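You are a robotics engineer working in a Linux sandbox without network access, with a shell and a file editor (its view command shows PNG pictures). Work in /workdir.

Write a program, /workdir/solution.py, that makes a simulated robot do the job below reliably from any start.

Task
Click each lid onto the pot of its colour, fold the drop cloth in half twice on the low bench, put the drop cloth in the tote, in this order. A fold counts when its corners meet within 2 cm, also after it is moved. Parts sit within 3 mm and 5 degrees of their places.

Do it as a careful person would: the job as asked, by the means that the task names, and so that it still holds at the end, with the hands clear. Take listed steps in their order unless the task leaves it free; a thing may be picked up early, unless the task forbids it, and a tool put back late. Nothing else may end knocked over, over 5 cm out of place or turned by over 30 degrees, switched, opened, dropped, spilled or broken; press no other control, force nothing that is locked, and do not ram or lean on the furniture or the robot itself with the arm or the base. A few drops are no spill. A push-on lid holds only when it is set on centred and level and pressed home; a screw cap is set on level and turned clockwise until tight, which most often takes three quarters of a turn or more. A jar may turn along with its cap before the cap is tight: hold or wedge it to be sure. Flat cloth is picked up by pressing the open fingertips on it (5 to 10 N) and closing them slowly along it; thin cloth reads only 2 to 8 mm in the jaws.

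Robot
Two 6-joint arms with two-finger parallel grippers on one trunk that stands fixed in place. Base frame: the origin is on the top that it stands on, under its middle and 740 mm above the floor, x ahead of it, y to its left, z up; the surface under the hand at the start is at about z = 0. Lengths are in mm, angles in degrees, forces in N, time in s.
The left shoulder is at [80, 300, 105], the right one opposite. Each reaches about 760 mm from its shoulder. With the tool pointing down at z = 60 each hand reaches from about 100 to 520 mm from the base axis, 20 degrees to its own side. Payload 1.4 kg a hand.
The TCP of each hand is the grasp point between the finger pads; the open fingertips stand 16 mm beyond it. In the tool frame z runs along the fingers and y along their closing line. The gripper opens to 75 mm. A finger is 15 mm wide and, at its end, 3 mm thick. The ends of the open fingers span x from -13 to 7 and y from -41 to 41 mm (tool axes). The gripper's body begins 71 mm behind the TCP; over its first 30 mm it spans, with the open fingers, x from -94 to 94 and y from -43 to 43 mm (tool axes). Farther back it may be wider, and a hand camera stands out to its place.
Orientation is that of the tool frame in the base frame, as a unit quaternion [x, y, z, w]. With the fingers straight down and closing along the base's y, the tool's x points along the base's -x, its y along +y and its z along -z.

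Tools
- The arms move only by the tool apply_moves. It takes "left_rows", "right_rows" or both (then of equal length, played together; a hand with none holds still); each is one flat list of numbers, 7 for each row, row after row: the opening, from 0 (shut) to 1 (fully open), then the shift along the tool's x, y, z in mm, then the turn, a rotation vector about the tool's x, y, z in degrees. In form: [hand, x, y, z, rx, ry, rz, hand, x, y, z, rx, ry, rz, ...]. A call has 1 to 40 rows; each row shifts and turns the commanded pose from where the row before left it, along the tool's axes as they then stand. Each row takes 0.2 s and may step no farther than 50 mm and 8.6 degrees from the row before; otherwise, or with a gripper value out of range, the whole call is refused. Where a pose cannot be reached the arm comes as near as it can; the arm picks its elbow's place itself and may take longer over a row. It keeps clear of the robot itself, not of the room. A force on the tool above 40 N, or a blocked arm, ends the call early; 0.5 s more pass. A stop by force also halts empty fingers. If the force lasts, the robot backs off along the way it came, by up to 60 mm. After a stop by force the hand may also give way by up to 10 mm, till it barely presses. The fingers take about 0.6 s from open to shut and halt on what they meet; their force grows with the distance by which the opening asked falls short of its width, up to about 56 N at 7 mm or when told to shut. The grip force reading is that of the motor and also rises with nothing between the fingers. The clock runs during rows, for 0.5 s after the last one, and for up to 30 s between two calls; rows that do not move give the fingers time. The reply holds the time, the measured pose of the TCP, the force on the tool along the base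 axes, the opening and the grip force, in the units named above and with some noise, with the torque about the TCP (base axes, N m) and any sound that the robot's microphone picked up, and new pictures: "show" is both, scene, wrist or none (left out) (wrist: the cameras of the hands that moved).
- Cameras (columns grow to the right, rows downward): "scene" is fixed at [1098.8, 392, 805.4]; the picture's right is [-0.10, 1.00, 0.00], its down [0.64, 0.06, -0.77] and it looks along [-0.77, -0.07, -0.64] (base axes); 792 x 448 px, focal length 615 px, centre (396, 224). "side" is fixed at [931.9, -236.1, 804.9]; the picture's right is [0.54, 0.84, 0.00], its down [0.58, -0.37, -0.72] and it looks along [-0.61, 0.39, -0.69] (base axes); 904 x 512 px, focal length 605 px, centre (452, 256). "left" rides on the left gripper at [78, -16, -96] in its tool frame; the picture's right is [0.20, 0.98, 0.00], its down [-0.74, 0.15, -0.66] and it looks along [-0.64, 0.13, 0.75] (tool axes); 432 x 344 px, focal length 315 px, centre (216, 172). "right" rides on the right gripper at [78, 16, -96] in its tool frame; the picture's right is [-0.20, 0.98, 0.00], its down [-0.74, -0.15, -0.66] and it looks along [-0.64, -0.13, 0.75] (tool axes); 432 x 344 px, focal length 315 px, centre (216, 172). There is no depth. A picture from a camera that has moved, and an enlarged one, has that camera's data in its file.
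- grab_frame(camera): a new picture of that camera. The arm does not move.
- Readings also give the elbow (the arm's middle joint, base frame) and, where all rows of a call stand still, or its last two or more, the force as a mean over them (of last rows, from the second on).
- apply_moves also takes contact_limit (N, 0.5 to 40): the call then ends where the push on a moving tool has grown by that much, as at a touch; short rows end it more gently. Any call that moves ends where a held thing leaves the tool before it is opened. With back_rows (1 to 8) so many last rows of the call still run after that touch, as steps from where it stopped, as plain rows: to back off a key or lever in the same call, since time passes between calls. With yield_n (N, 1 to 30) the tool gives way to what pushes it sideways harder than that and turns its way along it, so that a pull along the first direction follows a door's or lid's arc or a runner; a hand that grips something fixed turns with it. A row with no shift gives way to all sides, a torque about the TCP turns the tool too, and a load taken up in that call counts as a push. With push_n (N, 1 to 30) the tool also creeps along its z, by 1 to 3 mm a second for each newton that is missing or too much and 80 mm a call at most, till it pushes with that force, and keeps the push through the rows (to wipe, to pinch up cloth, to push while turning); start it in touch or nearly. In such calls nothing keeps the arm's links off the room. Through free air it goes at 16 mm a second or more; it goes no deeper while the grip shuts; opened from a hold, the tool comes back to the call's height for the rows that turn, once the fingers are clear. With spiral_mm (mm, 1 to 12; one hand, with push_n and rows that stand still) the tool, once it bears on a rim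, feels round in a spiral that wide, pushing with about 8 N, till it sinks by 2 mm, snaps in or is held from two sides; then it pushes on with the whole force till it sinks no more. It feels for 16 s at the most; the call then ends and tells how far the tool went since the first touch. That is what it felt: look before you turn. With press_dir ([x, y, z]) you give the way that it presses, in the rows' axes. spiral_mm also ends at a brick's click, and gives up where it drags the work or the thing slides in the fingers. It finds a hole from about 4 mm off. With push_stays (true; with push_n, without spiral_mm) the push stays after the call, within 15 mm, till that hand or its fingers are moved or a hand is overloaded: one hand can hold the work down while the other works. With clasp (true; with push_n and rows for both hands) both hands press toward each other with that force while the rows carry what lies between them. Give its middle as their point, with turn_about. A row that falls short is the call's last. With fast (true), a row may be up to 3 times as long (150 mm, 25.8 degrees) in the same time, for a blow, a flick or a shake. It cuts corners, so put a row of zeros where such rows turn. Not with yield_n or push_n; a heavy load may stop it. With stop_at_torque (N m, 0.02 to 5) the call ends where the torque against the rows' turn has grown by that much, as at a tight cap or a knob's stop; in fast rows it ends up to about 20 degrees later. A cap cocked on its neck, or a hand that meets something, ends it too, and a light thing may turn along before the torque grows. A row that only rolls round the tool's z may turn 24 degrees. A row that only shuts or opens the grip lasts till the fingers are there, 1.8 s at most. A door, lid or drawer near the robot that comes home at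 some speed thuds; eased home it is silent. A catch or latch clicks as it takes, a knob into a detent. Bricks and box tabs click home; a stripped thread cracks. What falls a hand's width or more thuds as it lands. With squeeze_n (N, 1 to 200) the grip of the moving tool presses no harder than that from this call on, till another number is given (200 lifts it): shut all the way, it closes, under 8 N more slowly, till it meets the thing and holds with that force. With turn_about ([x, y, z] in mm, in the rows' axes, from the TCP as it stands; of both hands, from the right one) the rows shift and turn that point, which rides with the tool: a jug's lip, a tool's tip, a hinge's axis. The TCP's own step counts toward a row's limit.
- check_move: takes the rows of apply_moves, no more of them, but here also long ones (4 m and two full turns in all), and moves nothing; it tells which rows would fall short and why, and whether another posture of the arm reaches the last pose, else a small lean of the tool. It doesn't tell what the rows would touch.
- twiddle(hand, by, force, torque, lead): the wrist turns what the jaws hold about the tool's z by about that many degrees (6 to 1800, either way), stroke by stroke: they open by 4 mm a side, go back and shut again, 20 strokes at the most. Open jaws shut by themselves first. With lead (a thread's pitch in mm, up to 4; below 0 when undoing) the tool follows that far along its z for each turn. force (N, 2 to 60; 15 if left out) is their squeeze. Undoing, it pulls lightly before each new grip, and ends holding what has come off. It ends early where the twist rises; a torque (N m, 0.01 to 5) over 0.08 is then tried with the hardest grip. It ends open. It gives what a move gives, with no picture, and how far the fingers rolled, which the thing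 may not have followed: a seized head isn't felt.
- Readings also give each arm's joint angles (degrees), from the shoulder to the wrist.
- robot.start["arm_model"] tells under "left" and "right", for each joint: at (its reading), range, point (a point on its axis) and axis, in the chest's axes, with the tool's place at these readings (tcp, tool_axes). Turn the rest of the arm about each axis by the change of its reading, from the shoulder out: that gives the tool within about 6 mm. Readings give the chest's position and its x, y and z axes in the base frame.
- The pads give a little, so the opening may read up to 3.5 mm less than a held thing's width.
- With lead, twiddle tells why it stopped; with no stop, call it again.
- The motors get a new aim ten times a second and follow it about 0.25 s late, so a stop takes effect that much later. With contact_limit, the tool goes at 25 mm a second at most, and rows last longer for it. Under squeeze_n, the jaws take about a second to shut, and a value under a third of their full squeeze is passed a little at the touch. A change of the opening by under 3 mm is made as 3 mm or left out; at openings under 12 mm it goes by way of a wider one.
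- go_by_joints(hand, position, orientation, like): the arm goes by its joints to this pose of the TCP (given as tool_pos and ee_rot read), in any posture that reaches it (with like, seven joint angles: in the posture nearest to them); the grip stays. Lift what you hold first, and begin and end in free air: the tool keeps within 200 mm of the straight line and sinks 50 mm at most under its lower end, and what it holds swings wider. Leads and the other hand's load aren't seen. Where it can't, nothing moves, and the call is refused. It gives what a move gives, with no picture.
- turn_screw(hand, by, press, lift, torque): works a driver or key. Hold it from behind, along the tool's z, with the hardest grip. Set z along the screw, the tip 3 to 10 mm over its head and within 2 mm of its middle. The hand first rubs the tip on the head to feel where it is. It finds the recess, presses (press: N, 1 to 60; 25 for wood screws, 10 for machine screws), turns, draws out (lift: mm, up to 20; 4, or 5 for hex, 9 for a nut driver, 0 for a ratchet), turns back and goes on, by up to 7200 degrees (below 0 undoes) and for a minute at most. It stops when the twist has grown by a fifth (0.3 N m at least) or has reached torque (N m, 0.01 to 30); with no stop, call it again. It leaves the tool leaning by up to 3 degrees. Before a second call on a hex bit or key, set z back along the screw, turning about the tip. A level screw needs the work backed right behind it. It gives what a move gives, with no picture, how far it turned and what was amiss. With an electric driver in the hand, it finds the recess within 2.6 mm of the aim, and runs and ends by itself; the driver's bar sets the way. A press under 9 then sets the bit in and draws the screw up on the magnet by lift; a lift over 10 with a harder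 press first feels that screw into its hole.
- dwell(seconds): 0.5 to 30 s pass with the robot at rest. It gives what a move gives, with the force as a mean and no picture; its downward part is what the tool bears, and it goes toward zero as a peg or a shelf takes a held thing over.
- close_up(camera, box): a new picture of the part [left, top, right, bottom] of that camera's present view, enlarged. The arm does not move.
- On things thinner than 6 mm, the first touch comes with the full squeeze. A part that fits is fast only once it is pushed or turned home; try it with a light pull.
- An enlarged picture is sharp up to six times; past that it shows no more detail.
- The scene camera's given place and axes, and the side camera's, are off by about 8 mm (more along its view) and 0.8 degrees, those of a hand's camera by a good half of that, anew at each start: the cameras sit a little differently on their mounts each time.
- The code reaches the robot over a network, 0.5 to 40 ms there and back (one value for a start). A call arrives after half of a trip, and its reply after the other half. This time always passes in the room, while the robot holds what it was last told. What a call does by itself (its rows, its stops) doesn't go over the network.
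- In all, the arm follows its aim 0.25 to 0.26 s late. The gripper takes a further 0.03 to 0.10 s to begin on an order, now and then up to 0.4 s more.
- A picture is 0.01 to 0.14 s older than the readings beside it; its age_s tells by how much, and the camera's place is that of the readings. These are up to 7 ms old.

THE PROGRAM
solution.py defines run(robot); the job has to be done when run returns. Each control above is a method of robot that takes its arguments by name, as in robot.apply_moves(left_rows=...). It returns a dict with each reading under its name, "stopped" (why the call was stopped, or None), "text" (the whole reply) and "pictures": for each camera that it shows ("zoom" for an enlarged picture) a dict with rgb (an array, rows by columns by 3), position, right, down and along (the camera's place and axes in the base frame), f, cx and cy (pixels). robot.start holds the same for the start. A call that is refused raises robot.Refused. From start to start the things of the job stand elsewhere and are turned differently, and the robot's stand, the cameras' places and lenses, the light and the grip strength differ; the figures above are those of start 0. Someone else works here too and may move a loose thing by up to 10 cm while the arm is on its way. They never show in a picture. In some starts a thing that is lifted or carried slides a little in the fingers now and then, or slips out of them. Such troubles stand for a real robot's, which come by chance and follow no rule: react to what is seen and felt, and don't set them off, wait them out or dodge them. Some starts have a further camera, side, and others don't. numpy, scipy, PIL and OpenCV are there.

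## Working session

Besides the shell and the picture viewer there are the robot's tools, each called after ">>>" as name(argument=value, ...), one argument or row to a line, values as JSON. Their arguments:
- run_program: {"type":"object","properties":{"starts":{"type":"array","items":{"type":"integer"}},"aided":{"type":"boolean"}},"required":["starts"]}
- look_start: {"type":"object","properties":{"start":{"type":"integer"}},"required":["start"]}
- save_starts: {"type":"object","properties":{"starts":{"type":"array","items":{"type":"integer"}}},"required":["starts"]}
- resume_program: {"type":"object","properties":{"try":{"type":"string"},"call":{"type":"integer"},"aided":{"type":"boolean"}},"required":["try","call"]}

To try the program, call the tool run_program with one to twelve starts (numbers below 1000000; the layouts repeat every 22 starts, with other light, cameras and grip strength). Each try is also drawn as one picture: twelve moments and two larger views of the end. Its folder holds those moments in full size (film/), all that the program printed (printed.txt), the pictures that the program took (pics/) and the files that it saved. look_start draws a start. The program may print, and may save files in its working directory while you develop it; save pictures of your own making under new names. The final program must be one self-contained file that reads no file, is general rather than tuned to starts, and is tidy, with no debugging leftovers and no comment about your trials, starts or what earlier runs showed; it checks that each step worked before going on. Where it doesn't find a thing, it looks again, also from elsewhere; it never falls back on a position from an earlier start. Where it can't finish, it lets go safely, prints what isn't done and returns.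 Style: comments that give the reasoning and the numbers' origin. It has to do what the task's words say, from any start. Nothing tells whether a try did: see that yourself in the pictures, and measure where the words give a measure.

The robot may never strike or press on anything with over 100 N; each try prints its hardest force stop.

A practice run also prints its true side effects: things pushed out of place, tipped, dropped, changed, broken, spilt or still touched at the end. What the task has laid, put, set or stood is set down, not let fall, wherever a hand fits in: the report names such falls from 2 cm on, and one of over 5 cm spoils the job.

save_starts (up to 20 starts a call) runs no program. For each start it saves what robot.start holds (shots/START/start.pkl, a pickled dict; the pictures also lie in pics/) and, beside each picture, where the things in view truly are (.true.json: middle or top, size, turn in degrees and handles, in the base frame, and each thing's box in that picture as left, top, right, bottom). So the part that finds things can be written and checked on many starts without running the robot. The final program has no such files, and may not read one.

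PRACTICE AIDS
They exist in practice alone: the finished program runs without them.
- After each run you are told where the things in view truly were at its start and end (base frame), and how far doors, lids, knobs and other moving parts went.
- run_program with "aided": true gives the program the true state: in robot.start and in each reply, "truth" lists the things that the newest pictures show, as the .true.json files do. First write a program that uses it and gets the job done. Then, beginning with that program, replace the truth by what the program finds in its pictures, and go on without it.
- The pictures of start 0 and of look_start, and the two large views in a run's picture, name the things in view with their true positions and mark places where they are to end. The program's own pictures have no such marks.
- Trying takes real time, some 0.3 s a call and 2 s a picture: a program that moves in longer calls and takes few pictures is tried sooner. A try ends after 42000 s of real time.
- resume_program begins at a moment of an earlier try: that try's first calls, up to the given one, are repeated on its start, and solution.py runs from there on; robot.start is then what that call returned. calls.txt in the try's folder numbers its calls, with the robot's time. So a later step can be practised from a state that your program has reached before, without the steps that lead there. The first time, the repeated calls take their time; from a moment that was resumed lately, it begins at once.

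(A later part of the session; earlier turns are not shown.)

```bash
cd /workdir; head -3 runs/085_start19/calls.txt; cat > dev/tm.py <<'E'
import pickle,sys,numpy as np
f=open(f'/workdir/runs/{sys.argv[1]}/replies.pkl','rb');R=[]
while True:
    try:R.append(pickle.load(f))
    except EOFError:break
t=0;rows=0;calls=0;big=[];other=0
for i,(n,k,r) in enumerate(R):
    if 'clock' not in r: continue
    dt=r['clock']-t;t=r['clock']
    if n=='apply_moves':
        nr=len(k.get('left_rows') or k.get('right_rows'))//7;rows+=nr;calls+=1;ex=dt-.2*nr-.5;other+=ex
        if ex>1.2: big.append((i,round(ex,1)))
    else:
        other+=dt
        if dt>1.2: big.append((i,n,round(dt,1)))
print(t,'rows',rows*.2,'calls',calls*.5,'other',other);print(big)
E
python3 dev/tm.py 085_start19; cat exp/lab_twist.py; grep -n "def dip" -A28 src/e_lids.py; cat dev/mock.py
```

```text
1 3.8 s apply_moves
2 5.8 s apply_moves
3 5.8 s grab_frame
617.8 rows 379.8 calls 161.0 other 76.99999999999987
[(10, 1.4), (49, 5.7), (52, 3.1), (81, 1.8), (152, 1.5), (171, 1.2), (249, 1.2), (257, 1.3), (349, 5.3), (378, 1.9)]
def spread(m):
    c=truth_corners(m);d=c[:,None]-c;return 'MAX %.0f xy %.0f'%(norm(d).max(),norm(d[...,:2]).max())
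def drag(m,arm,stops,yaws=None,speed=90):
    tail,tip=arm.tip+170*along(yaw_of(arm.pose[1])-arm.hold.yaw),arm.tip
    for k,stop in enumerate(stops):
        for tip in np.linspace(tip,stop,10): tail=tip+170*unit(at_height(tail-tip,0))
        yaw=heading(tail-tip)+arm.hold.yaw if yaws is None else yaws[k]*DEG
        q=m.upright(arm,tip,yaw,arm.q);path=through([arm.q,q],12)
        m.follow({arm:path},speed,rest=1);see(m,'s%d'%k);note(spread(m),'tip',tip,'yaw %.0f want %.0f'%(yaw_of(arm.pose[1])/DEG,wrap(yaw)/DEG),'clear %.0f'%m.clearance(arm,path,touch=30).min())
def finish(m,arm):
    m.lift_off([arm]);m.follow({arm:joint_line(arm.q,m.upright(arm,at_height(arm.tip,130),yaw_of(arm.pose[1]),arm.q))})
    m.among(m.drapes(50),lambda:m.park(m.tote.place[None],[arm]));see(m,'end');note(spread(m))
def setup(robot,run='062_start4'):
    m=load(robot,run,Stower,'twice');m.take(robot.start)
    frame,width=m.frame_of(m.lower);note(frame.origin,frame.yaw/DEG,width,frame.side)
    u=m.tote.axes[:,0]*np.sign(m.tote.axes[0,0]);v=np.cross(UP,u)
    m.among(m.drapes(50),lambda:m.park(frame(0)[None],[m.right]))
    return m,frame,width,lambda p,q,z:at_height(m.tote.place,z)+p*u+q*v
def wide(m,a,c,inset,opening,yaw=0,force=8,tilt=0):
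    p=Pinch(inset,opening,inset,yaw*DEG,tilt*DEG);tool,chart=m.approach(a,c,p,spread=10,both_ways=True)
    tool=from_rotvec(np.cross(along(c.inward),UP)*p.tilt)@tool
    m.squeeze_on(a,p.place(c)+3*UP,tool,force);a.hold=Hold(a,c,p);keep(m,m.hand_shot(a),'shut');see(m,'shut');note(spread(m),'o',a.opening)
def iron(m,a,shift,opening=70,force=5):
    m.dip(a,a.tip[2]-6);rest=a.aim;m.bear(a,-force*UP,rest)
    step=np.r_[np.linalg.solve(a.jacobian(a.q,a.tip)[:,:3],shift),0,0,0];t=np.linspace(0,1,9)[1:]
    m.send({a:a.aim+t[:,None]*step},{a:t*opening/JAW});m.bear(a,0*UP,rest+step,2);a.hold=None
    keep(m,m.hand_shot(a),'ironed');note(spread(m))
    m.follow({a:a.inverse(*pose_line(a.pose,(a.pose[0]+80*UP,a.pose[1]),12))},80)
    m.among(m.drapes(50),lambda:m.park(m.tote.place[None],[a]));see(m,'end');note(spread(m))

def twist(m,a,start,goal,angle,deep=-6):
    yaws=heading(start-a.base)-angle/2+np.linspace(0,1,25)*angle
    tools=tool_axes(yaws);tips=np.linspace(start,goal,25)+deep*UP
    m.set_jaws({a:JAW})
    m.among(m.drapes(35),lambda:m.travel(a,a.for_tip(start+42*UP,tools[0])))
    m.straight(a,tips[0]-tools[0]@TIP,tools[0],speed=60,rest=1);note('press',a.tip,m.reply[a.name+'_force'])
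    path=a.for_tip(tips,tools)
    for part in (path[:13],path[12:]):
        m.follow({a:np.vstack([a.q,part[1:]])},100,rest=1);note('press',a.tip,m.reply[a.name+'_force']);see(m,'tw');note(spread(m))
    m.straight(a,a.pose[0]+50*UP,speed=80)
def cstow(m,c,way,T):
    a=m.left
    c=m.take_stack(a,c,scoop(20,np.pi),layered=True,spread=20);see(m,'scooped');note(spread(m))
    postures=m.plan_drag(a,[T(*w) for w in way],c.inward)
    for k in range(1,len(postures)):
        m.follow({a:through(postures[k-1:k+1],12)},90,rest=1);see(m,'stow %d'%k);note(spread(m))
    finish(m,a)
127:    def dip(self, arm, depth):
128-        """Lowers the hand by the shoulder alone. That arc is nearly upright, and no other
129-        joint stirs in its friction."""
130-        step = depth / -arm.jacobian(arm.q, arm.tip)[2, 1]
131-        lead = np.sign(depth) * arm.friction(arm.q)[1]
132-        aim = arm.aim + np.eye(6)[1] * (step + lead - arm.lead[1])
133-        arm.lead[1] = lead
134-        self.send({arm: np.linspace(arm.aim, aim, 6)[1:]})
135-
136-    def set_lid_on(self, arm, held, pot, yaw):
137-        """Centres the lid just above the rim and lets it down, till it drops over the rim."""
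138-        for _ in range(5):
139-            for _ in range(6):
140-                shift = self.off_pot(arm, held, pot) + 3.5 * UP
141-                tilt = norm(held.axes[:2, 2])
142-                if tilt > 3.2 * DEG or norm(shift) > 7:
143-                    self.straight(arm, *held.level_at(held.place + shift + UP, yaw), speed=30)
144-                elif norm(shift[:2]) > 0.9 or abs(shift[2]) > 2.5:
145-                    self.settle(arm, arm.tip + shift * [1, 1, abs(shift[2]) > 1.5], 0.6)
146-                else:
147-                    break
148-            self.dip(arm, 3.5 - shift[2] + SINK + 6)
149-            if self.off_pot(arm, held, pot)[2] > SINK / 2:
150-                return
151-            self.dip(arm, -SINK - 7)
152-        raise Trouble(f"the {held.colour} lid does not go over the rim")
153-
154-    def press_home(self, arm, most):
155-        """Presses ever harder till the snap is heard."""
"""mock.py RUN..: runs the cloth part of src on an ideal robot with made-up sight, to catch slips of the pen"""
import sys,os,pickle,traceback
from pl import *
from lib import *
import lib
V=os.environ.get('V')
lib.note=(lambda *a:print(*a)) if V else (lambda *a: print(*a) if a[0] in('TROUBLE',) else None)
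lib.traceback=traceback
exec(open('/workdir/src/z_run.py').read(),lib.__dict__)
class Fake:
    class Refused(Exception): pass
    def __init__(s,m):
        s.r=dict(m.reply,text='',stopped=None);s.m=m;s.span=[590,470,330,330,590,330];s.truth=None
    def pic(s,name):
        if name in s.m.wide:
            w=s.m.wide[name];p,a=w.told
        else:
            arm=getattr(s.m,name);w=s.m.mounts[arm];R=Rotation.from_quat(s.r[name+'_ee_rot']).as_matrix()
            p=s.r[name+'_tool_pos']+R@w.mount[0];a=w.mount[1]@R.T
        return dict(rgb=w.rgb,f=w.f,cx=w.centre[0],cy=w.centre[1],position=p,right=a[0],down=a[1],along=a[2])
    def apply_moves(s,show=None,**k):
        r=s.r=dict(s.r,pictures={})
        for h in('left','right'):
            if h+'_rows' in k:
                rows=np.reshape(k[h+'_rows'],(-1,7));assert np.isfinite(rows).all() and len(rows)<=40
                p=np.array(r[h+'_tool_pos']);R=Rotation.from_quat(r[h+'_ee_rot']).as_matrix()
                for row in rows: p=p+R@row[1:4];R=R@from_rotvec(row[4:]*DEG)
                r[h+'_tool_pos']=p;r[h+'_ee_rot']=Rotation.from_matrix(R).as_quat();r[h+'_opening']=max(rows[-1,0]*75,1.5);r[h+'_force']=np.zeros(3)
                if show: r['pictures'][h]=s.pic(h)
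        r['clock']+=.2*len(rows)+.5
        return r
    def grab_frame(s,camera): return dict(s.r,pictures={camera:s.pic(camera)})
    def close_up(s,camera,box): return dict(s.r,pictures={'zoom':s.pic(camera)})
    def go_by_joints(s,**k): return s.r
Arm.friction=lambda s,q:np.zeros(np.shape(q))+1e-9
lib.BACKLASH=1e-9
def good(p,way):
    c=Corner(p,way);c.hems=np.ones(2)*.03;c.straight=1;return c
def stack(s,e,reach): _stack(s,e,reach);return good(e.place,e.inward)
def corners(s,near,reach,inward,spread): _corners(s,near,20,inward,0);return [good(near,inward)]
_stack,_corners=Chart.stack,Chart.corners
Chart.stack,Chart.corners=stack,corners
lib.cloth_places=lambda ch:square_round(ch[0].places.mean((0,1)),70,3,1.)
_fit=lib.fit_edge
lib.fit_edge=lambda ch,f,w:f
def wrap_(cls,name,result):
    old=getattr(cls,name)
    def new(s,*a,**k): return result(s,old(s,*a,**k),*a)
    setattr(cls,name,new)
wrap_(Stower,'left_behind',lambda *a:False);wrap_(Stower,'cloth_on_rim',lambda *a:0)
wrap_(Stower,'stretch',lambda s,*a:s.robot.span.pop(0) if s.robot.span else 330)
Stower.find_tote=lambda s,a:True
if os.path.exists('/workdir/dev/mock_more.py'): exec(open('/workdir/dev/mock_more.py').read())
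for run in sys.argv[1:]:
    m=state(run,lib.Stower,'lids');m.robot=Fake(m)
    for a in m.arms: a.aim=a.reading.copy();a.lead[:]=0
    lib.PATIENCE=m.reply['clock']+300
    t=time.time();print(run,lib.put_cloth_away(m),'clock %.0f cpu %.0f'%(m.reply['clock'],time.time()-t),flush=True)
    for a in m.arms: a.hold=Hold(a,Corner(a.tip,0),scoop(20));a.opening=2
    m.regroup(True)
```

```bash
cd /workdir; python3 - <<'E'
import pickle,json,glob
f=open('runs/085_start19/replies.pkl','rb');R=[]
while True:
    try:R.append(pickle.load(f))
    except EOFError:break
for i in (0,296,366,414):
  for j in range(i,0 if i else -1,-1):
    t=[t for t in R[j][2].get('truth') or [] if t['name'] in('drop cloth',)]
    if t: print(j,t);break
print([t for t in R[0][2]['truth'] if 'tote' in t['name']])
E
cat dev/lay.py | head -30; cd dev; python3 - <<'E'
import pickle,numpy as np
L=pickle.load(open('layouts.pkl','rb'))
print(type(L)); 
for k in (L if isinstance(L,dict) else range(len(L))): print(k,str(L[k])[:200])
E
```

```text
0 [{'name': 'drop cloth', 'centre': [352.0, 167.0, 27.0], 'corners': [[443.0, 117.0, 9.0], [311.0, 299.0, 18.0], [292.0, 277.0, 1.0], [304.0, 37.0, 3.0]], 'top_z': 85.0, 'own_corners': [[292.0, 277.0, 1.0], [335.0, 172.0, 1.0], [292.0, 75.0, 1.0], [402.0, 119.0, 53.0]], 'lies_open': 0.15}]
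296 [{'name': 'drop cloth', 'centre': [416.0, 168.0, 2.0], 'corners': [[604.0, 281.0, 1.0], [381.0, 374.0, 1.0], [232.0, 56.0, 2.0], [458.0, -46.0, 1.0]], 'top_z': 13.0, 'own_corners': [[381.0, 374.0, 1.0], [232.0, 56.0, 2.0], [234.0, 57.0, 4.0], [383.0, 366.0, 3.0]], 'lies_open': 0.51}]
366 [{'name': 'drop cloth', 'centre': [388.0, 113.0, 4.0], 'corners': [[540.0, 140.0, 1.0], [319.0, 245.0, 1.0], [241.0, 87.0, 1.0], [464.0, -21.0, 1.0]], 'top_z': 26.0, 'own_corners': [[319.0, 245.0, 1.0], [332.0, 223.0, 11.0], [324.0, 243.0, 9.0], [317.0, 243.0, 2.0]], 'lies_open': 0.27}]
414 [{'name': 'drop cloth', 'centre': [435.0, 539.0, 10.0], 'corners': [[567.0, 527.0, 41.0], [503.0, 680.0, 5.0], [292.0, 563.0, 12.0], [366.0, 418.0, 11.0]], 'top_z': 45.0, 'own_corners': [[297.0, 559.0, 5.0], [309.0, 550.0, 13.0], [292.0, 563.0, 12.0], [295.0, 562.0, 6.0]], 'lies_open': 0.24}]
[{'name': 'tote', 'top': [400.0, 551.0, 4.0], 'size': [228.0, 298.0], 'yaw': 109.0}, {'name': 'tote', 'centre': [400.0, 551.0, 30.0], 'size': [240.0, 310.0, 60.0], 'yaw': 109.0, 'tilt': 0, 'foot_top_z': [0.0, 60.0]}]
# synthetic states for all layouts
from pl import *
import lib,copy,types
from lib import *
LAY=pickle.load(open('layouts.pkl','rb'))
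def layout(n,kind=None):
    m=state('049_start4',kind or lib.Folder,'once')
    b,t,yaw=LAY[n];b=np.array([b[0],b[1],0.])
    for k in ('middle','near'): m.__dict__.pop(k,None)
    m.board=b;m.lid_side=np.array([0,-1.,0])
    m.pots={c:Pot(c,b+[dx,36,12],Pot.GIVE) for c,dx in zip('abcd',(-100,-33,33,100))}
    m.capped={c:Lid(c,at_height(p.place,47),Lid.GIVE) for c,p in m.pots.items()};m.lids={}
    m.tote=Tote('blue',np.array([t[0],t[1],0.]),Tote.GIVE,(yaw-90)*DEG);m.things=m.bodies
    for a in m.arms: a.errors.value[:]=0;a.local[:]=0;a.slack=0;a.hold=None
    return m
<class 'dict'>
0 ([365.0, -35.0, 9.0], [348.0, 734.0, 4.0], 92.0)
1 ([465.0, -485.0, 9.0], [486.0, 257.0, 4.0], 76.0)
2 ([465.0, -485.0, 9.0], [467.0, 241.0, 4.0], 88.0)
3 ([365.0, -135.0, 9.0], [373.0, 594.0, 4.0], 106.0)
4 ([415.0, -135.0, 9.0], [398.0, 597.0, 4.0], 105.0)
5 ([465.0, -485.0, 9.0], [507.0, 243.0, 4.0], 88.0)
6 ([465.0, -485.0, 9.0], [498.0, 195.0, 4.0], 97.0)
7 ([365.0, -85.0, 9.0], [346.0, 700.0, 4.0], 80.0)
8 ([465.0, -485.0, 9.0], [492.0, 191.0, 4.0], 97.0)
9 ([365.0, -35.0, 9.0], [365.0, 694.0, 4.0], 95.0)
10 ([465.0, -485.0, 9.0], [480.0, 238.0, 4.0], 87.0)
11 ([415.0, -135.0, 9.0], [390.0, 640.0, 4.0], 82.0)
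12 ([415.0, -135.0, 9.0], [399.0, 645.0, 4.0], 72.0)
13 ([415.0, -85.0, 9.0], [460.0, 671.0, 4.0], 97.0)
14 ([465.0, -485.0, 9.0], [470.0, 280.0, 4.0], 91.0)
15 ([365.0, -35.0, 9.0], [416.0, 680.0, 4.0], 79.0)
16 ([415.0, -185.0, 9.0], [407.0, 605.0, 4.0], 104.0)
17 ([365.0, -85.0, 9.0], [380.0, 607.0, 4.0], 80.0)
18 ([365.0, -85.0, 9.0], [326.0, 707.0, 4.0], 87.0)
19 ([365.0, -185.0, 9.0], [400.0, 551.0, 4.0], 109.0)
20 ([465.0, -485.0, 9.0], [460.0, 272.0, 4.0], 88.0)
21 ([365.0, -35.0, 9.0], [347.0, 678.0, 4.0], 86.0)
```

```bash
cd /workdir; cat exp/lab_crease.py exp/lab_cross.py exp/lab_sweep.py | cut -c1-220; for n in 045 046 047 048 053 054 058 059; do d=runs/${n}_start4; echo "--- $n"; [ $n -gt 052 ] && sed -n '/^def main/,$p' $d/solution.py | cut -c1-200 | head -14; grep -E "MAX|LAB|## " $d/notes.txt | sed -E "s/sides \[[^]]*\]//; s/, /,/g; s/  +/ /g; s/ yaw .*//" | cut -c1-170 | tail -17; done 2>&1 | head -190
```

```text
def spread(m):
    c=truth_corners(m);d=norm(c[:,None]-c);return 'spread %.0f xy %.0f'%(d.max(),norm((c[:,None]-c)[...,:2]).max())
def find_edge(chart,edge,reach=20):
    steps=np.arange(-reach,reach+.1,1.)
    w=along(edge.inward);side=np.cross(UP,w)
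    pts=edge.place+steps[:,None,None]*w+np.arange(-30,31,3)[:,None]*side
    f=np.median(chart.at(chart.pale,pts+4*w)-chart.at(chart.pale,pts-4*w),1)
    k=steps[f>.8*f.max()].mean();note('edge',f.max(),k)
    return Corner(edge.place+k*w,edge.inward)
def take_edge(m,arm,edge,pinch,**o):
    tool,chart=m.approach(arm,edge,pinch,**o)
    seen=find_edge(chart,edge)
    ok=m.close_on(arm,seen,pinch,tool)
    keep(m,m.hand_shot(arm),'shut')
    return seen
def lab(robot,pm,pc,hang=160,way=((-50,8),(90,-45),(150,None))):
    m=load(robot,'061_start4',Stower,'once');m.take(robot.start)
    far,near=m.far,m.near
    frame,width=m.frame_of(m.lower)
    M=Corner(frame(0,width/2),frame.yaw);C=Corner(frame(246,width/2),frame.yaw+np.pi)
    note('M',M,'C',C,width)
    m.among(m.drapes(50),lambda:m.park(M.place[None],[far]))
    M=take_edge(m,near,M,pm,spread=10,both_ways=True,fence=C.place-M.place)
    see(m,'M')
    C=take_edge(m,far,C,pc,spread=20,both_ways=True)
    see(m,'C')
    # frame for laying: ahead is toward the far side
    w=-frame.side*along(frame.yaw+np.pi/2)
    t={near:at_height(near.tip,0),far:at_height(far.tip,0)}
    def go(*stops,**o): m.carry({a:[t[a]+x*w+z*UP for x,z in stops] for a in t},**o)
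    go((0,60),speed=80);see(m,'lift')
    for a in m.arms: keep(m,m.hand_shot(a),'lift')
    go((0,hang),(way[0][0],hang+35),speed=100,rest=3);see(m,'hang')
    go((way[0][0]+3,hang+way[0][1]),(way[1][0],hang+way[1][1]),speed=110);see(m,'drag')
    go((way[2][0],50),(way[2][0]+15,18),speed=90,rest=1);see(m,'down')
    m.lift_off(m.arms);see(m,'free');note('LAB',spread(m))
    m.carry({a:[at_height(a.tip,110)] for a in m.arms})
    m.among(m.drapes(50),lambda:m.park(square_round(M.place,200,100,0)))
    see(m,'parked');note('LAB',spread(m))
    return m
def cross(m,arm,corner,inner,outer,tilt,follow,force):
    w=along(corner.inward);opening=inner+outer;place=corner.place+(inner-outer)/2*w
    opts=[]
    for s in (-1,1):
        c,t=m.strain_at_bench(arm,place,corner.inward+s*np.pi/2,spread=0,opening=opening);opts.append((c[0],s,t[0]))
    c,s,tool=min(opts,key=lambda o:o[0])
    tool=from_rotvec(np.cross(w,UP)*tilt*DEG)@tool
    m.set_jaws({arm:opening},2)
    m.among(m.drapes(25),lambda:m.travel(arm,arm.for_tip(place+42*UP,tool)))
    m.straight(arm,place+8*UP-tool@TIP,tool,speed=50,rest=1);m.settle(arm,place+7*UP,2,3)
    m.dip(arm,arm.tip[2]-place[2]);rest=arm.aim;m.bear(arm,-force*UP,rest)
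    note('pressed',arm.tip-place,m.reply[arm.name+'_force'],'level',np.arcsin(arm.pose[1][2,1])/DEG,'s',s);keep(m,m.hand_shot(arm),'pressed')
    J=arm.jacobian(arm.q,arm.tip);step=np.r_[np.linalg.solve(J[:,:3],follow*w),0,0,0]
    t=np.clip(np.arange(1,9)/5,0,1)[:,None];stir=np.outer(np.arange(8)%2,np.eye(6)[5])*0.3*DEG
    m.send({arm:arm.aim+stir+t*step},{arm:np.zeros(8)},squeeze_n=50)
    m.bear(arm,0*UP,rest+step,2);arm.wish=tool
    note('shut',(arm.tip-place)@turn(2,corner.inward),arm.opening,arm.squeeze)
def main(robot):
    m=load(robot,'049_start4',Folder,'once');m.take(robot.start)
    lower=m.lower;far,near=m.far,m.near;arm=near
    m.among(m.drapes(50),lambda:m.park(lower[far].place[None],[far]))
    for ks,c0,*p in [((0,3),lower[near],32,8,4,0,8),((1,2),lower[far],45,8,4,0,8),((0,3),lower[near],32,8,8,14,8),((0,3),lower[near],45,8,4,20,10),((1,2),lower[far],32,8,8,14,8)]:
        try:
            keep(m,m.hand_shot(arm),'x') if 0 else None
            see(m,'next');t=truth_corners(m)[list(ks)];c=Corner(t[0],c0.inward);R=turn(2,c.inward);out=[(t-c.place)@R]
            def rec(tag):
                keep(m,m.hand_shot(arm),'%s %s'%(p,tag));out.append((truth_corners(m)[list(ks)]-arm.tip)@R)
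            cross(m,arm,c,*p);rec('shut');o=arm.opening;start=arm.tip
            if o>0.4:
                m.carry({arm:[start+15*along(c.inward)+50*UP]});rec('up')
                m.carry({arm:[at_height(start,20),at_height(start,7)]},speed=60,rest=1)
            m.let_go([arm],60);keep(m,m.hand_shot(arm),'rel');out.append((truth_corners(m)[list(ks)]-c.place)@R)
            note('LAB',ks,p,'o',o,*[str(x.round().astype(int).tolist()) for x in out])
        except Trouble as t: note('TROUBLE',t)
def snap(m,p,yaw,tag):
    m.set_jaws({m.near:JAW})
    s=m.look_at(m.near,p,yaw,m.drapes(45),220)
    if s: keep(m,s,tag)
    return s
def sweep(m,corner,z,back=75,past=15,opening=0):
    a=m.near;w=along(corner.inward)
    p0,p1=corner.place+back*w,corner.place-past*w
    best=min((m.strain_at_bench(a,corner.place+30*w,corner.inward+k*np.pi/2,spread=15,opening=10) for k in KS),key=lambda r:r[0][0])
    tool=best[1][0];note('sweep',corner,yaw_of(tool)/DEG,best[0])
    m.set_jaws({a:opening},2)
    m.among(m.drapes(35),lambda:m.travel(a,a.for_tip(at_height(p0,50),tool)))
    a.wish=tool
    m.carry({a:[at_height(p0,z+1)]},speed=50,rest=1);m.settle(a,at_height(p0,z),1.5,3)
    keep(m,m.hand_shot(a),'before')
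    m.carry({a:[at_height((p0+p1)/2,z)]},speed=50);note('mid',a.tip,m.reply['left_force']);keep(m,m.hand_shot(a),'mid')
    m.carry({a:[at_height(p1,z)]},speed=50);note('end',a.tip,m.reply['left_force'])
    m.carry({a:[at_height(p1-10*w,70)]})
def main(robot):
    m=load(robot,'052_start4',Folder,'twice');m.take(robot.start);side=m.side
    for p,inward in ((side(212,10),side.yaw+135*DEG),(side(215,243),side.yaw-135*DEG)):
        s=snap(m,p,heading(p-m.near.base),'look')
        c=m.chart(s,p,90,.75).stack(Corner(p,inward),30) or Corner(p,inward)
        sweep(m,c,Z)
        snap(m,p,heading(p-m.near.base),'after')
    m.among(m.drapes(50),lambda:m.park(np.array([side(215,0),side(215,220),side(50,0),side(50,220)])))
    see(m,'swept');note([side.measure(p) for p in truth_corners(m)])
--- 045
3: ## hang t=844 [[344,437,1],[143,170,8],[134,176,440],[320,415,445]] [('l',3,11,2.0,'F'),('r',2,21,2.0,'F')]
8: ## half t=853 [[352,441,1],[150,163,1],[409,-34,207],[580,204,193]] [('l',3,8,2.0,'F'),('r',2,25,2.0,'F')]
12: ## hang t=862 [[351,486,62],[171,193,39],[140,184,464],[324,421,499]] [('l',3,11,2.0,'F'),('r',2,21,2.0,'F')]
17: ## half t=870 [[403,424,1],[206,141,1],[407,-26,233],[583,212,228]] [('l',3,7,2.0,'F'),('r',2,24,2.0,'F')]
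35: ## placed t=896 [[397,433,1],[208,142,1],[208,162,30],[401,413,11]] [('l',3,7,2.0,'F'),('r',2,19,2.0,'F')]
39: ## folded t=898 [[397,434,1],[207,142,1],[191,159,9],[401,414,3]] []
--- 046
3: ## hang t=844 [[330,445,23],[184,138,30],[165,150,461],[312,419,466]] [('l',3,11,2.0,'F'),('r',2,21,2.0,'F')]
8: ## half t=852 [[357,426,1],[232,110,1],[463,-10,236],[603,259,217]] [('l',3,9,2.0,'F'),('r',2,24,2.0,'F')]
22: ## hang t=877 [[337,423,42],[212,102,71],[164,148,483],[311,417,485]] [('l',3,11,2.0,'F'),('r',2,21,2.0,'F')]
27: ## half t=885 [[394,417,1],[285,98,1],[463,-11,239],[601,257,228]] [('l',3,8,2.0,'F'),('r',2,25,2.0,'F')]
41: ## hang t=909 [[335,421,37],[204,103,61],[157,135,474],[304,407,479]] [('l',3,11,2.0,'F'),('r',2,22,2.0,'F')]
46: ## half t=918 [[369,404,1],[281,82,1],[456,-18,239],[598,246,229]] [('l',3,8,2.0,'F'),('r',2,23,2.0,'F')]
60: ## hang t=942 [[352,459,53],[223,148,39],[164,151,461],[310,420,490]] [('l',3,10,2.0,'F'),('r',2,21,2.0,'F')]
65: ## half t=950 [[392,434,1],[270,119,1],[463,-8,230],[602,258,231]] [('l',3,8,2.0,'F'),('r',2,23,2.0,'F')]
79: ## hang t=975 [[320,441,53],[211,114,59],[150,125,475],[294,397,492]] [('l',3,11,2.0,'F'),('r',2,21,2.0,'F')]
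84: ## half t=983 [[361,411,1],[260,92,1],[449,-30,229],[588,236,235]] [('l',3,8,2.0,'F'),('r',2,24,2.0,'F')]
--- 047
13: ## half fast350 t=857 [[407,358,1],[352,43,1],[440,-6,221],[602,265,208]] [('l',3,8,2.0,'F'),('r',2,23,2.0,'F')]
17: ## hang v240 t=864 [[317,434,28],[206,116,62],[162,145,470],[309,417,472]] [('l',3,11,2.0,'F'),('r',2,21,2.0,'F')]
20: ## half v240 t=868 [[483,375,1],[353,64,1],[438,-7,217],[601,264,223]] [('l',3,9,2.0,'F'),('r',2,24,2.0,'F')]
24: ## hang shallow t=875 [[338,457,33],[210,142,47],[163,152,457],[311,420,475]] [('l',3,11,2.0,'F'),('r',2,21,2.0,'F')]
27: ## half shallow t=880 [[401,384,1],[308,64,1],[449,-12,229],[610,260,219]] [('l',3,8,2.0,'F'),('r',2,23,2.0,'F')]
31: ## hang fast500b t=886 [[329,454,27],[202,135,46],[164,151,457],[312,420,469]] [('l',3,11,2.0,'F'),('r',2,20,2.0,'F')]
34: ## half fast500b t=888 [[342,401,1],[254,79,1],[445,-9,225],[609,261,215]] [('l',3,7,2.0,'F'),('r',2,23,2.0,'F')]
38: ## hang fast500hi t=896 [[322,440,62],[198,121,92],[162,147,495],[310,416,504]] [('l',3,11,2.0,'F'),('r',2,20,2.0,'F')]
41: ## half fast500hi t=898 [[406,373,3],[333,55,1],[438,-5,213],[602,264,209]] [('l',3,8,2.0,'F'),('r',2,24,2.0,'F')]
45: ## hang fast500lo t=905 [[329,454,2],[203,148,18],[162,151,433],[311,421,443]] [('l',3,10,2.0,'F'),('r',2,20,2.0,'F')]
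48: ## half fast500lo t=907 [[346,398,2],[271,73,1],[444,-7,217],[601,264,216]] [('l',3,8,2.0,'F'),('r',2,22,2.0,'F')]
52: ## hang fast700 t=914 [[316,451,32],[203,131,61],[162,148,467],[309,418,475]] [('l',3,10,2.0,'F'),('r',2,20,2.0,'F')]
55: ## half fast700 t=916 [[356,370,3],[287,43,1],[443,-8,220],[602,264,211]] [('l',3,8,2.0,'F'),('r',2,23,2.0,'F')]
59: ## hang fast350b t=922 [[333,455,32],[197,139,44],[162,150,459],[308,419,474]] [('l',3,11,2.0,'F'),('r',2,20,2.0,'F')]
62: ## half fast350b t=925 [[367,394,2],[277,70,1],[441,-6,223],[597,268,212]] [('l',3,8,2.0,'F'),('r',2,23,2.0,'F')]
66: ## hang shallowlo t=932 [[321,452,5],[192,131,30],[161,149,444],[310,420,449]] [('l',3,10,2.0,'F'),('r',2,21,2.0,'F')]
69: ## half shallowlo t=937 [[397,420,1],[240,104,1],[446,-11,218],[610,259,226]] [('l',3,8,2.0,'F'),('r',2,23,2.0,'F')]
--- 048
3: ## hang t=844 [[363,165,20],[129,-74,31],[117,-56,467],[344,154,463]] [('l',3,10,2.0,'F'),('r',2,24,2.0,'F')]
8: ## half t=853 [[420,115,1],[158,-119,1],[341,-310,224],[569,-107,209]] [('l',3,6,2.0,'F'),('r',2,26,2.0,'F')]
12: ## hang t=861 [[365,126,38],[121,-92,67],[114,-58,495],[341,150,481]] [('l',3,10,2.0,'F'),('r',2,23,2.0,'F')]
17: ## half t=871 [[416,85,1],[185,-172,1],[334,-313,259],[562,-113,222]] [('l',3,6,2.0,'F'),('r',2,26,2.0,'F')]
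27: ## held t=890 [[409,76,1],[220,-207,1],[267,-219,44],[481,-19,24]] [('l',3,5,2.0,'F'),('r',2,26,2.0,'F')]
33: ## released t=894 [[410,77,1],[217,-205,1],[252,-229,21],[480,-16,4]] []
52: LAB c0 inset 18 ahead 0 drop 4 flat 1 o 2.4 moved [ 0.3 2.7 -2. ] shut/up/rel [-16.8 3.4 4.9] [-17.4 2.4 5.2] [-18. -16.7 1. ]
70: LAB c0 inset 18 ahead 12 drop 4 flat 1 o 3.1 moved [ 9. 2.4 -0.9] shut/up/rel [-21. 6.2 11.9] [-20.1 4.5 9.7] [ -5.3 -29.3 1. ]
89: LAB c0 inset 26 ahead 0 drop 4 flat 0 o 3.1 moved [ 0.1 6. -1. ] shut/up/rel [-12. 0.1 21.9] [-11.6 0.2 20.7] [-22.3 -24.7 1. ]
107: LAB c0 inset 26 ahead 14 drop 4 flat 0 o 2.7 moved [ 4.3 -1.9 -2.3] shut/up/rel [-42. 2.6 18.3] [-41.4 1.1 14.8] [-36.4 -8.6 1. ]
125: LAB c0 inset 18 ahead 0 drop 14 flat 0 o 2.7 moved [ 0.5 2.2 -2.3] shut/up/rel [-17.5 3.1 13.1] [-15.4 2.2 11.9] [-15.9 6.9 1. ]
143: LAB c0 inset 26 ahead 0 drop 14 flat 0 o 2.7 moved [-1.5 -1. -2.6] shut/up/rel [-23.9 3.2 11.5] [-24.4 2.8 11.5] [-25.1 12.7 3. ]
160: LAB c0 inset 18 ahead 12 drop 14 flat 0 o 2.7 moved [ 4.8 -1. -2.8] shut/up/rel [-21.5 4.3 12.7] [-17.6 2.9 11.9] [-19.9 8.5 5. ]
176: LAB c0 inset 26 ahead 14 drop 14 flat 0 o 2.7 moved [ 2. -1.9 -2.9] shut/up/rel [-24.5 4.7 12.9] [-21. 1.9 11.8] [-24.7 8.5 1. ]
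--- 053
def main(robot):
    m=load(robot,'049_start4',Folder,'once');m.take(robot.start)
    lower=m.lower;far,near=m.far,m.near
    frame=m.frame_of({arm:c.place for arm,c in lower.items()})
    L=norm(lower[far].place-lower[near].place)
    m.among(m.drapes(50),lambda:m.park(frame(0)[None],[far]))
    side=m.side_of(frame);x=side(0,190)-side(0)
    pair=m.take_stack(near,Corner(frame(0),m.inward(near,side)),INSET,fence=-x)
    bend=m.take_stack(far,Corner(side(0),m.inward(far,side)),INSET-2,fence=x)
    c=along(side.yaw);start={a:at_height(a.tip,0) for a in m.arms}
    def go(stops,**k): m.carry({a:[start[a]+s*c+z*UP for s,z in stops] for a in (far,near)},**k)
    go([(0,50),(-30,185)],speed=100);see(m,'dragged')
    t=truth_corners(m);target=t[t[:,2].argsort()[0]]
    end=(target-start[near])@c;fold=end-L/2;note('end',end)
29: ## dragged t=935 [[304,268,1],[213,55,186],[210,54,192],[308,259,3]] [('l',1,13,2.0,'r'),('r',1,205,2.7,'r')]
33: ## placed t=943 [[303,265,1],[309,224,38],[310,225,43],[308,253,2]] [('l',1,16,2.0,'r'),('r',1,186,2.7,'r')]
53: ## folded t=974 [[303,265,1],[303,245,6],[293,232,33],[308,252,2]] []
--- 054
def main(robot):
    m=load(robot,'052_start4',Folder,'twice');m.take(robot.start);side=m.side
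    for p,inward in ((side(212,10),side.yaw+135*DEG),(side(215,243),side.yaw-135*DEG)):
        s=snap(m,p,heading(p-m.near.base),'look')
        c=m.chart(s,p,90,.75).stack(Corner(p,inward),30) or Corner(p,inward)
        sweep(m,c,Z)
        snap(m,p,heading(p-m.near.base),'after')
    m.among(m.drapes(50),lambda:m.park(np.array([side(215,0),side(215,220),side(50,0),side(50,220)])))
    see(m,'swept');note([side.measure(p) for p in truth_corners(m)])
35: ## swept t=1004 [[307,280,1],[306,275,15],[322,302,1],[312,271,2]] []
--- 058
def main(robot):
    m=load(robot,'049_start4',Folder,'once');m.take(robot.start)
    lower=m.lower;far,near=m.far,m.near
    frame=m.frame_of({arm:c.place for arm,c in lower.items()})
    L=norm(lower[far].place-lower[near].place)
    m.among(m.drapes(50),lambda:m.park(frame(0)[None],[far]))
    side=m.side_of(frame);x=side(0,190)-side(0)
    pair=Corner(V(222,78,1),m.inward(near,side))
    scoop(m,near,pair,INSET,tool_axes(pair.inward,38*DEG))
    bend=m.take_stack(far,Corner(side(0),m.inward(far,side)),INSET-2,fence=x)
    c=along(side.yaw);start={a:at_height(a.tip,0) for a in m.arms}
    def go(stops,short=0,**k): m.carry({a:[start[a]+(s-short*(a is far))*c+z*UP for s,z in stops] for a in (far,near)},**k)
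    go([(0,50),(-30,175)],speed=100,wishes={near:tool_axes(50*DEG,10*DEG)});see(m,'dragged')
    t=truth_corners(m);target=t[t[:,2].argsort()[0]]
24: ## dragged t=924 [[316,286,1],[215,51,178],[216,51,188],[320,277,3]] [('l',1,14,2.4,'r'),('r',2,202,2.7,'r')]
27: ## over t=929 [[316,286,1],[298,207,76],[299,216,82],[320,277,3]] [('l',1,15,2.0,'r'),('r',1,189,2.7,'r')]
30: ## placed t=932 [[317,288,1],[321,254,47],[321,263,53],[322,280,2]] [('l',1,15,2.0,'r'),('r',1,193,2.7,'r')]
36: ## opened t=935 [[319,292,1],[312,209,9],[302,243,41],[323,283,2]] [('l',2,26,45.2,'r'),('r',1,185,44.5,'r')]
48: ## folded t=953 [[319,292,1],[312,209,10],[306,245,41],[323,283,2]] []
--- 059
def main(robot):
    m=load(robot,'049_start4',Folder,'once');m.take(robot.start)
    lower=m.lower;far,near=m.far,m.near;arm=near
    m.among(m.drapes(50),lambda:m.park(lower[far].place[None],[far]))
    for ks,c0,*p in [((0,3),lower[near],32,8,4,0,8),((1,2),lower[far],45,8,4,0,8),((0,3),lower[near],32,8,8,14,8),((0,3),lower[near],45,8,4,20,10),((1,2),lower[far],32,8,8,14,8)]:
        try:
            keep(m,m.hand_shot(arm),'x') if 0 else None
            see(m,'next');t=truth_corners(m)[list(ks)];c=Corner(t[0],c0.inward);R=turn(2,c.inward);out=[(t-c.place)@R]
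            def rec(tag):
                keep(m,m.hand_shot(arm),'%s %s'%(p,tag));out.append((truth_corners(m)[list(ks)]-arm.tip)@R)
            cross(m,arm,c,*p);rec('shut');o=arm.opening;start=arm.tip
            if o>0.4:
                m.carry({arm:[start+15*along(c.inward)+50*UP]});rec('up')
                m.carry({arm:[at_height(start,20),at_height(start,7)]},speed=60,rest=1)
3: ## next t=887 [[370,401,1],[223,77,2],[217,89,12],[376,392,3]] []
19: LAB (0,3) [32,8,4,0,8] o 2.40 [[0,0,0],[11,2,2]] [[4,1,7],[4,-1,9]] [[2,0,6],[1,-2,7]] [[-11,-1,2],[-9,-6,1]]
21: ## next t=911 [[365,411,3],[223,91,2],[215,105,13],[361,407,2]] []
38: LAB (1,2) [45,8,4,0,8] o 2.00 [[0,0,1],[-2,16,12]] [[1,-2,5],[-15,9,22]] [[1,-1,5],[-11,16,22]] [[-5,0,18],[-5,21,28]]
40: ## next t=936 [[353,402,1],[218,89,19],[210,108,29],[350,401,1]] []
56: LAB (0,3) [32,8,8,14,8] o 1.70 [[0,0,0],[0,-3,0]] [[-1,0,0],[-1,-2,2]] [[-38,4,-49],[2,-3,1]] [[-2,0,0],[4,-4,2]]
58: ## next t=958 [[352,404,1],[218,91,19],[209,110,29],[351,397,3]] []
74: LAB (0,3) [45,8,4,20,10] o 2.70 [[0,0,0],[6,-4,2]] [[1,3,1],[1,0,3]] [[1,2,0],[1,-1,3]] [[4,3,13],[4,-7,5]]
76: ## next t=977 [[356,401,14],[217,97,19],[208,116,28],[347,398,6]] []
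91: LAB (1,2) [32,8,8,14,8] o 2.00 [[0,0,18],[-1,21,27]] [[-3,0,17],[-16,9,15]] [[-1,2,17],[-7,16,27]] [[-12,6,13],[-8,15,19]]
```

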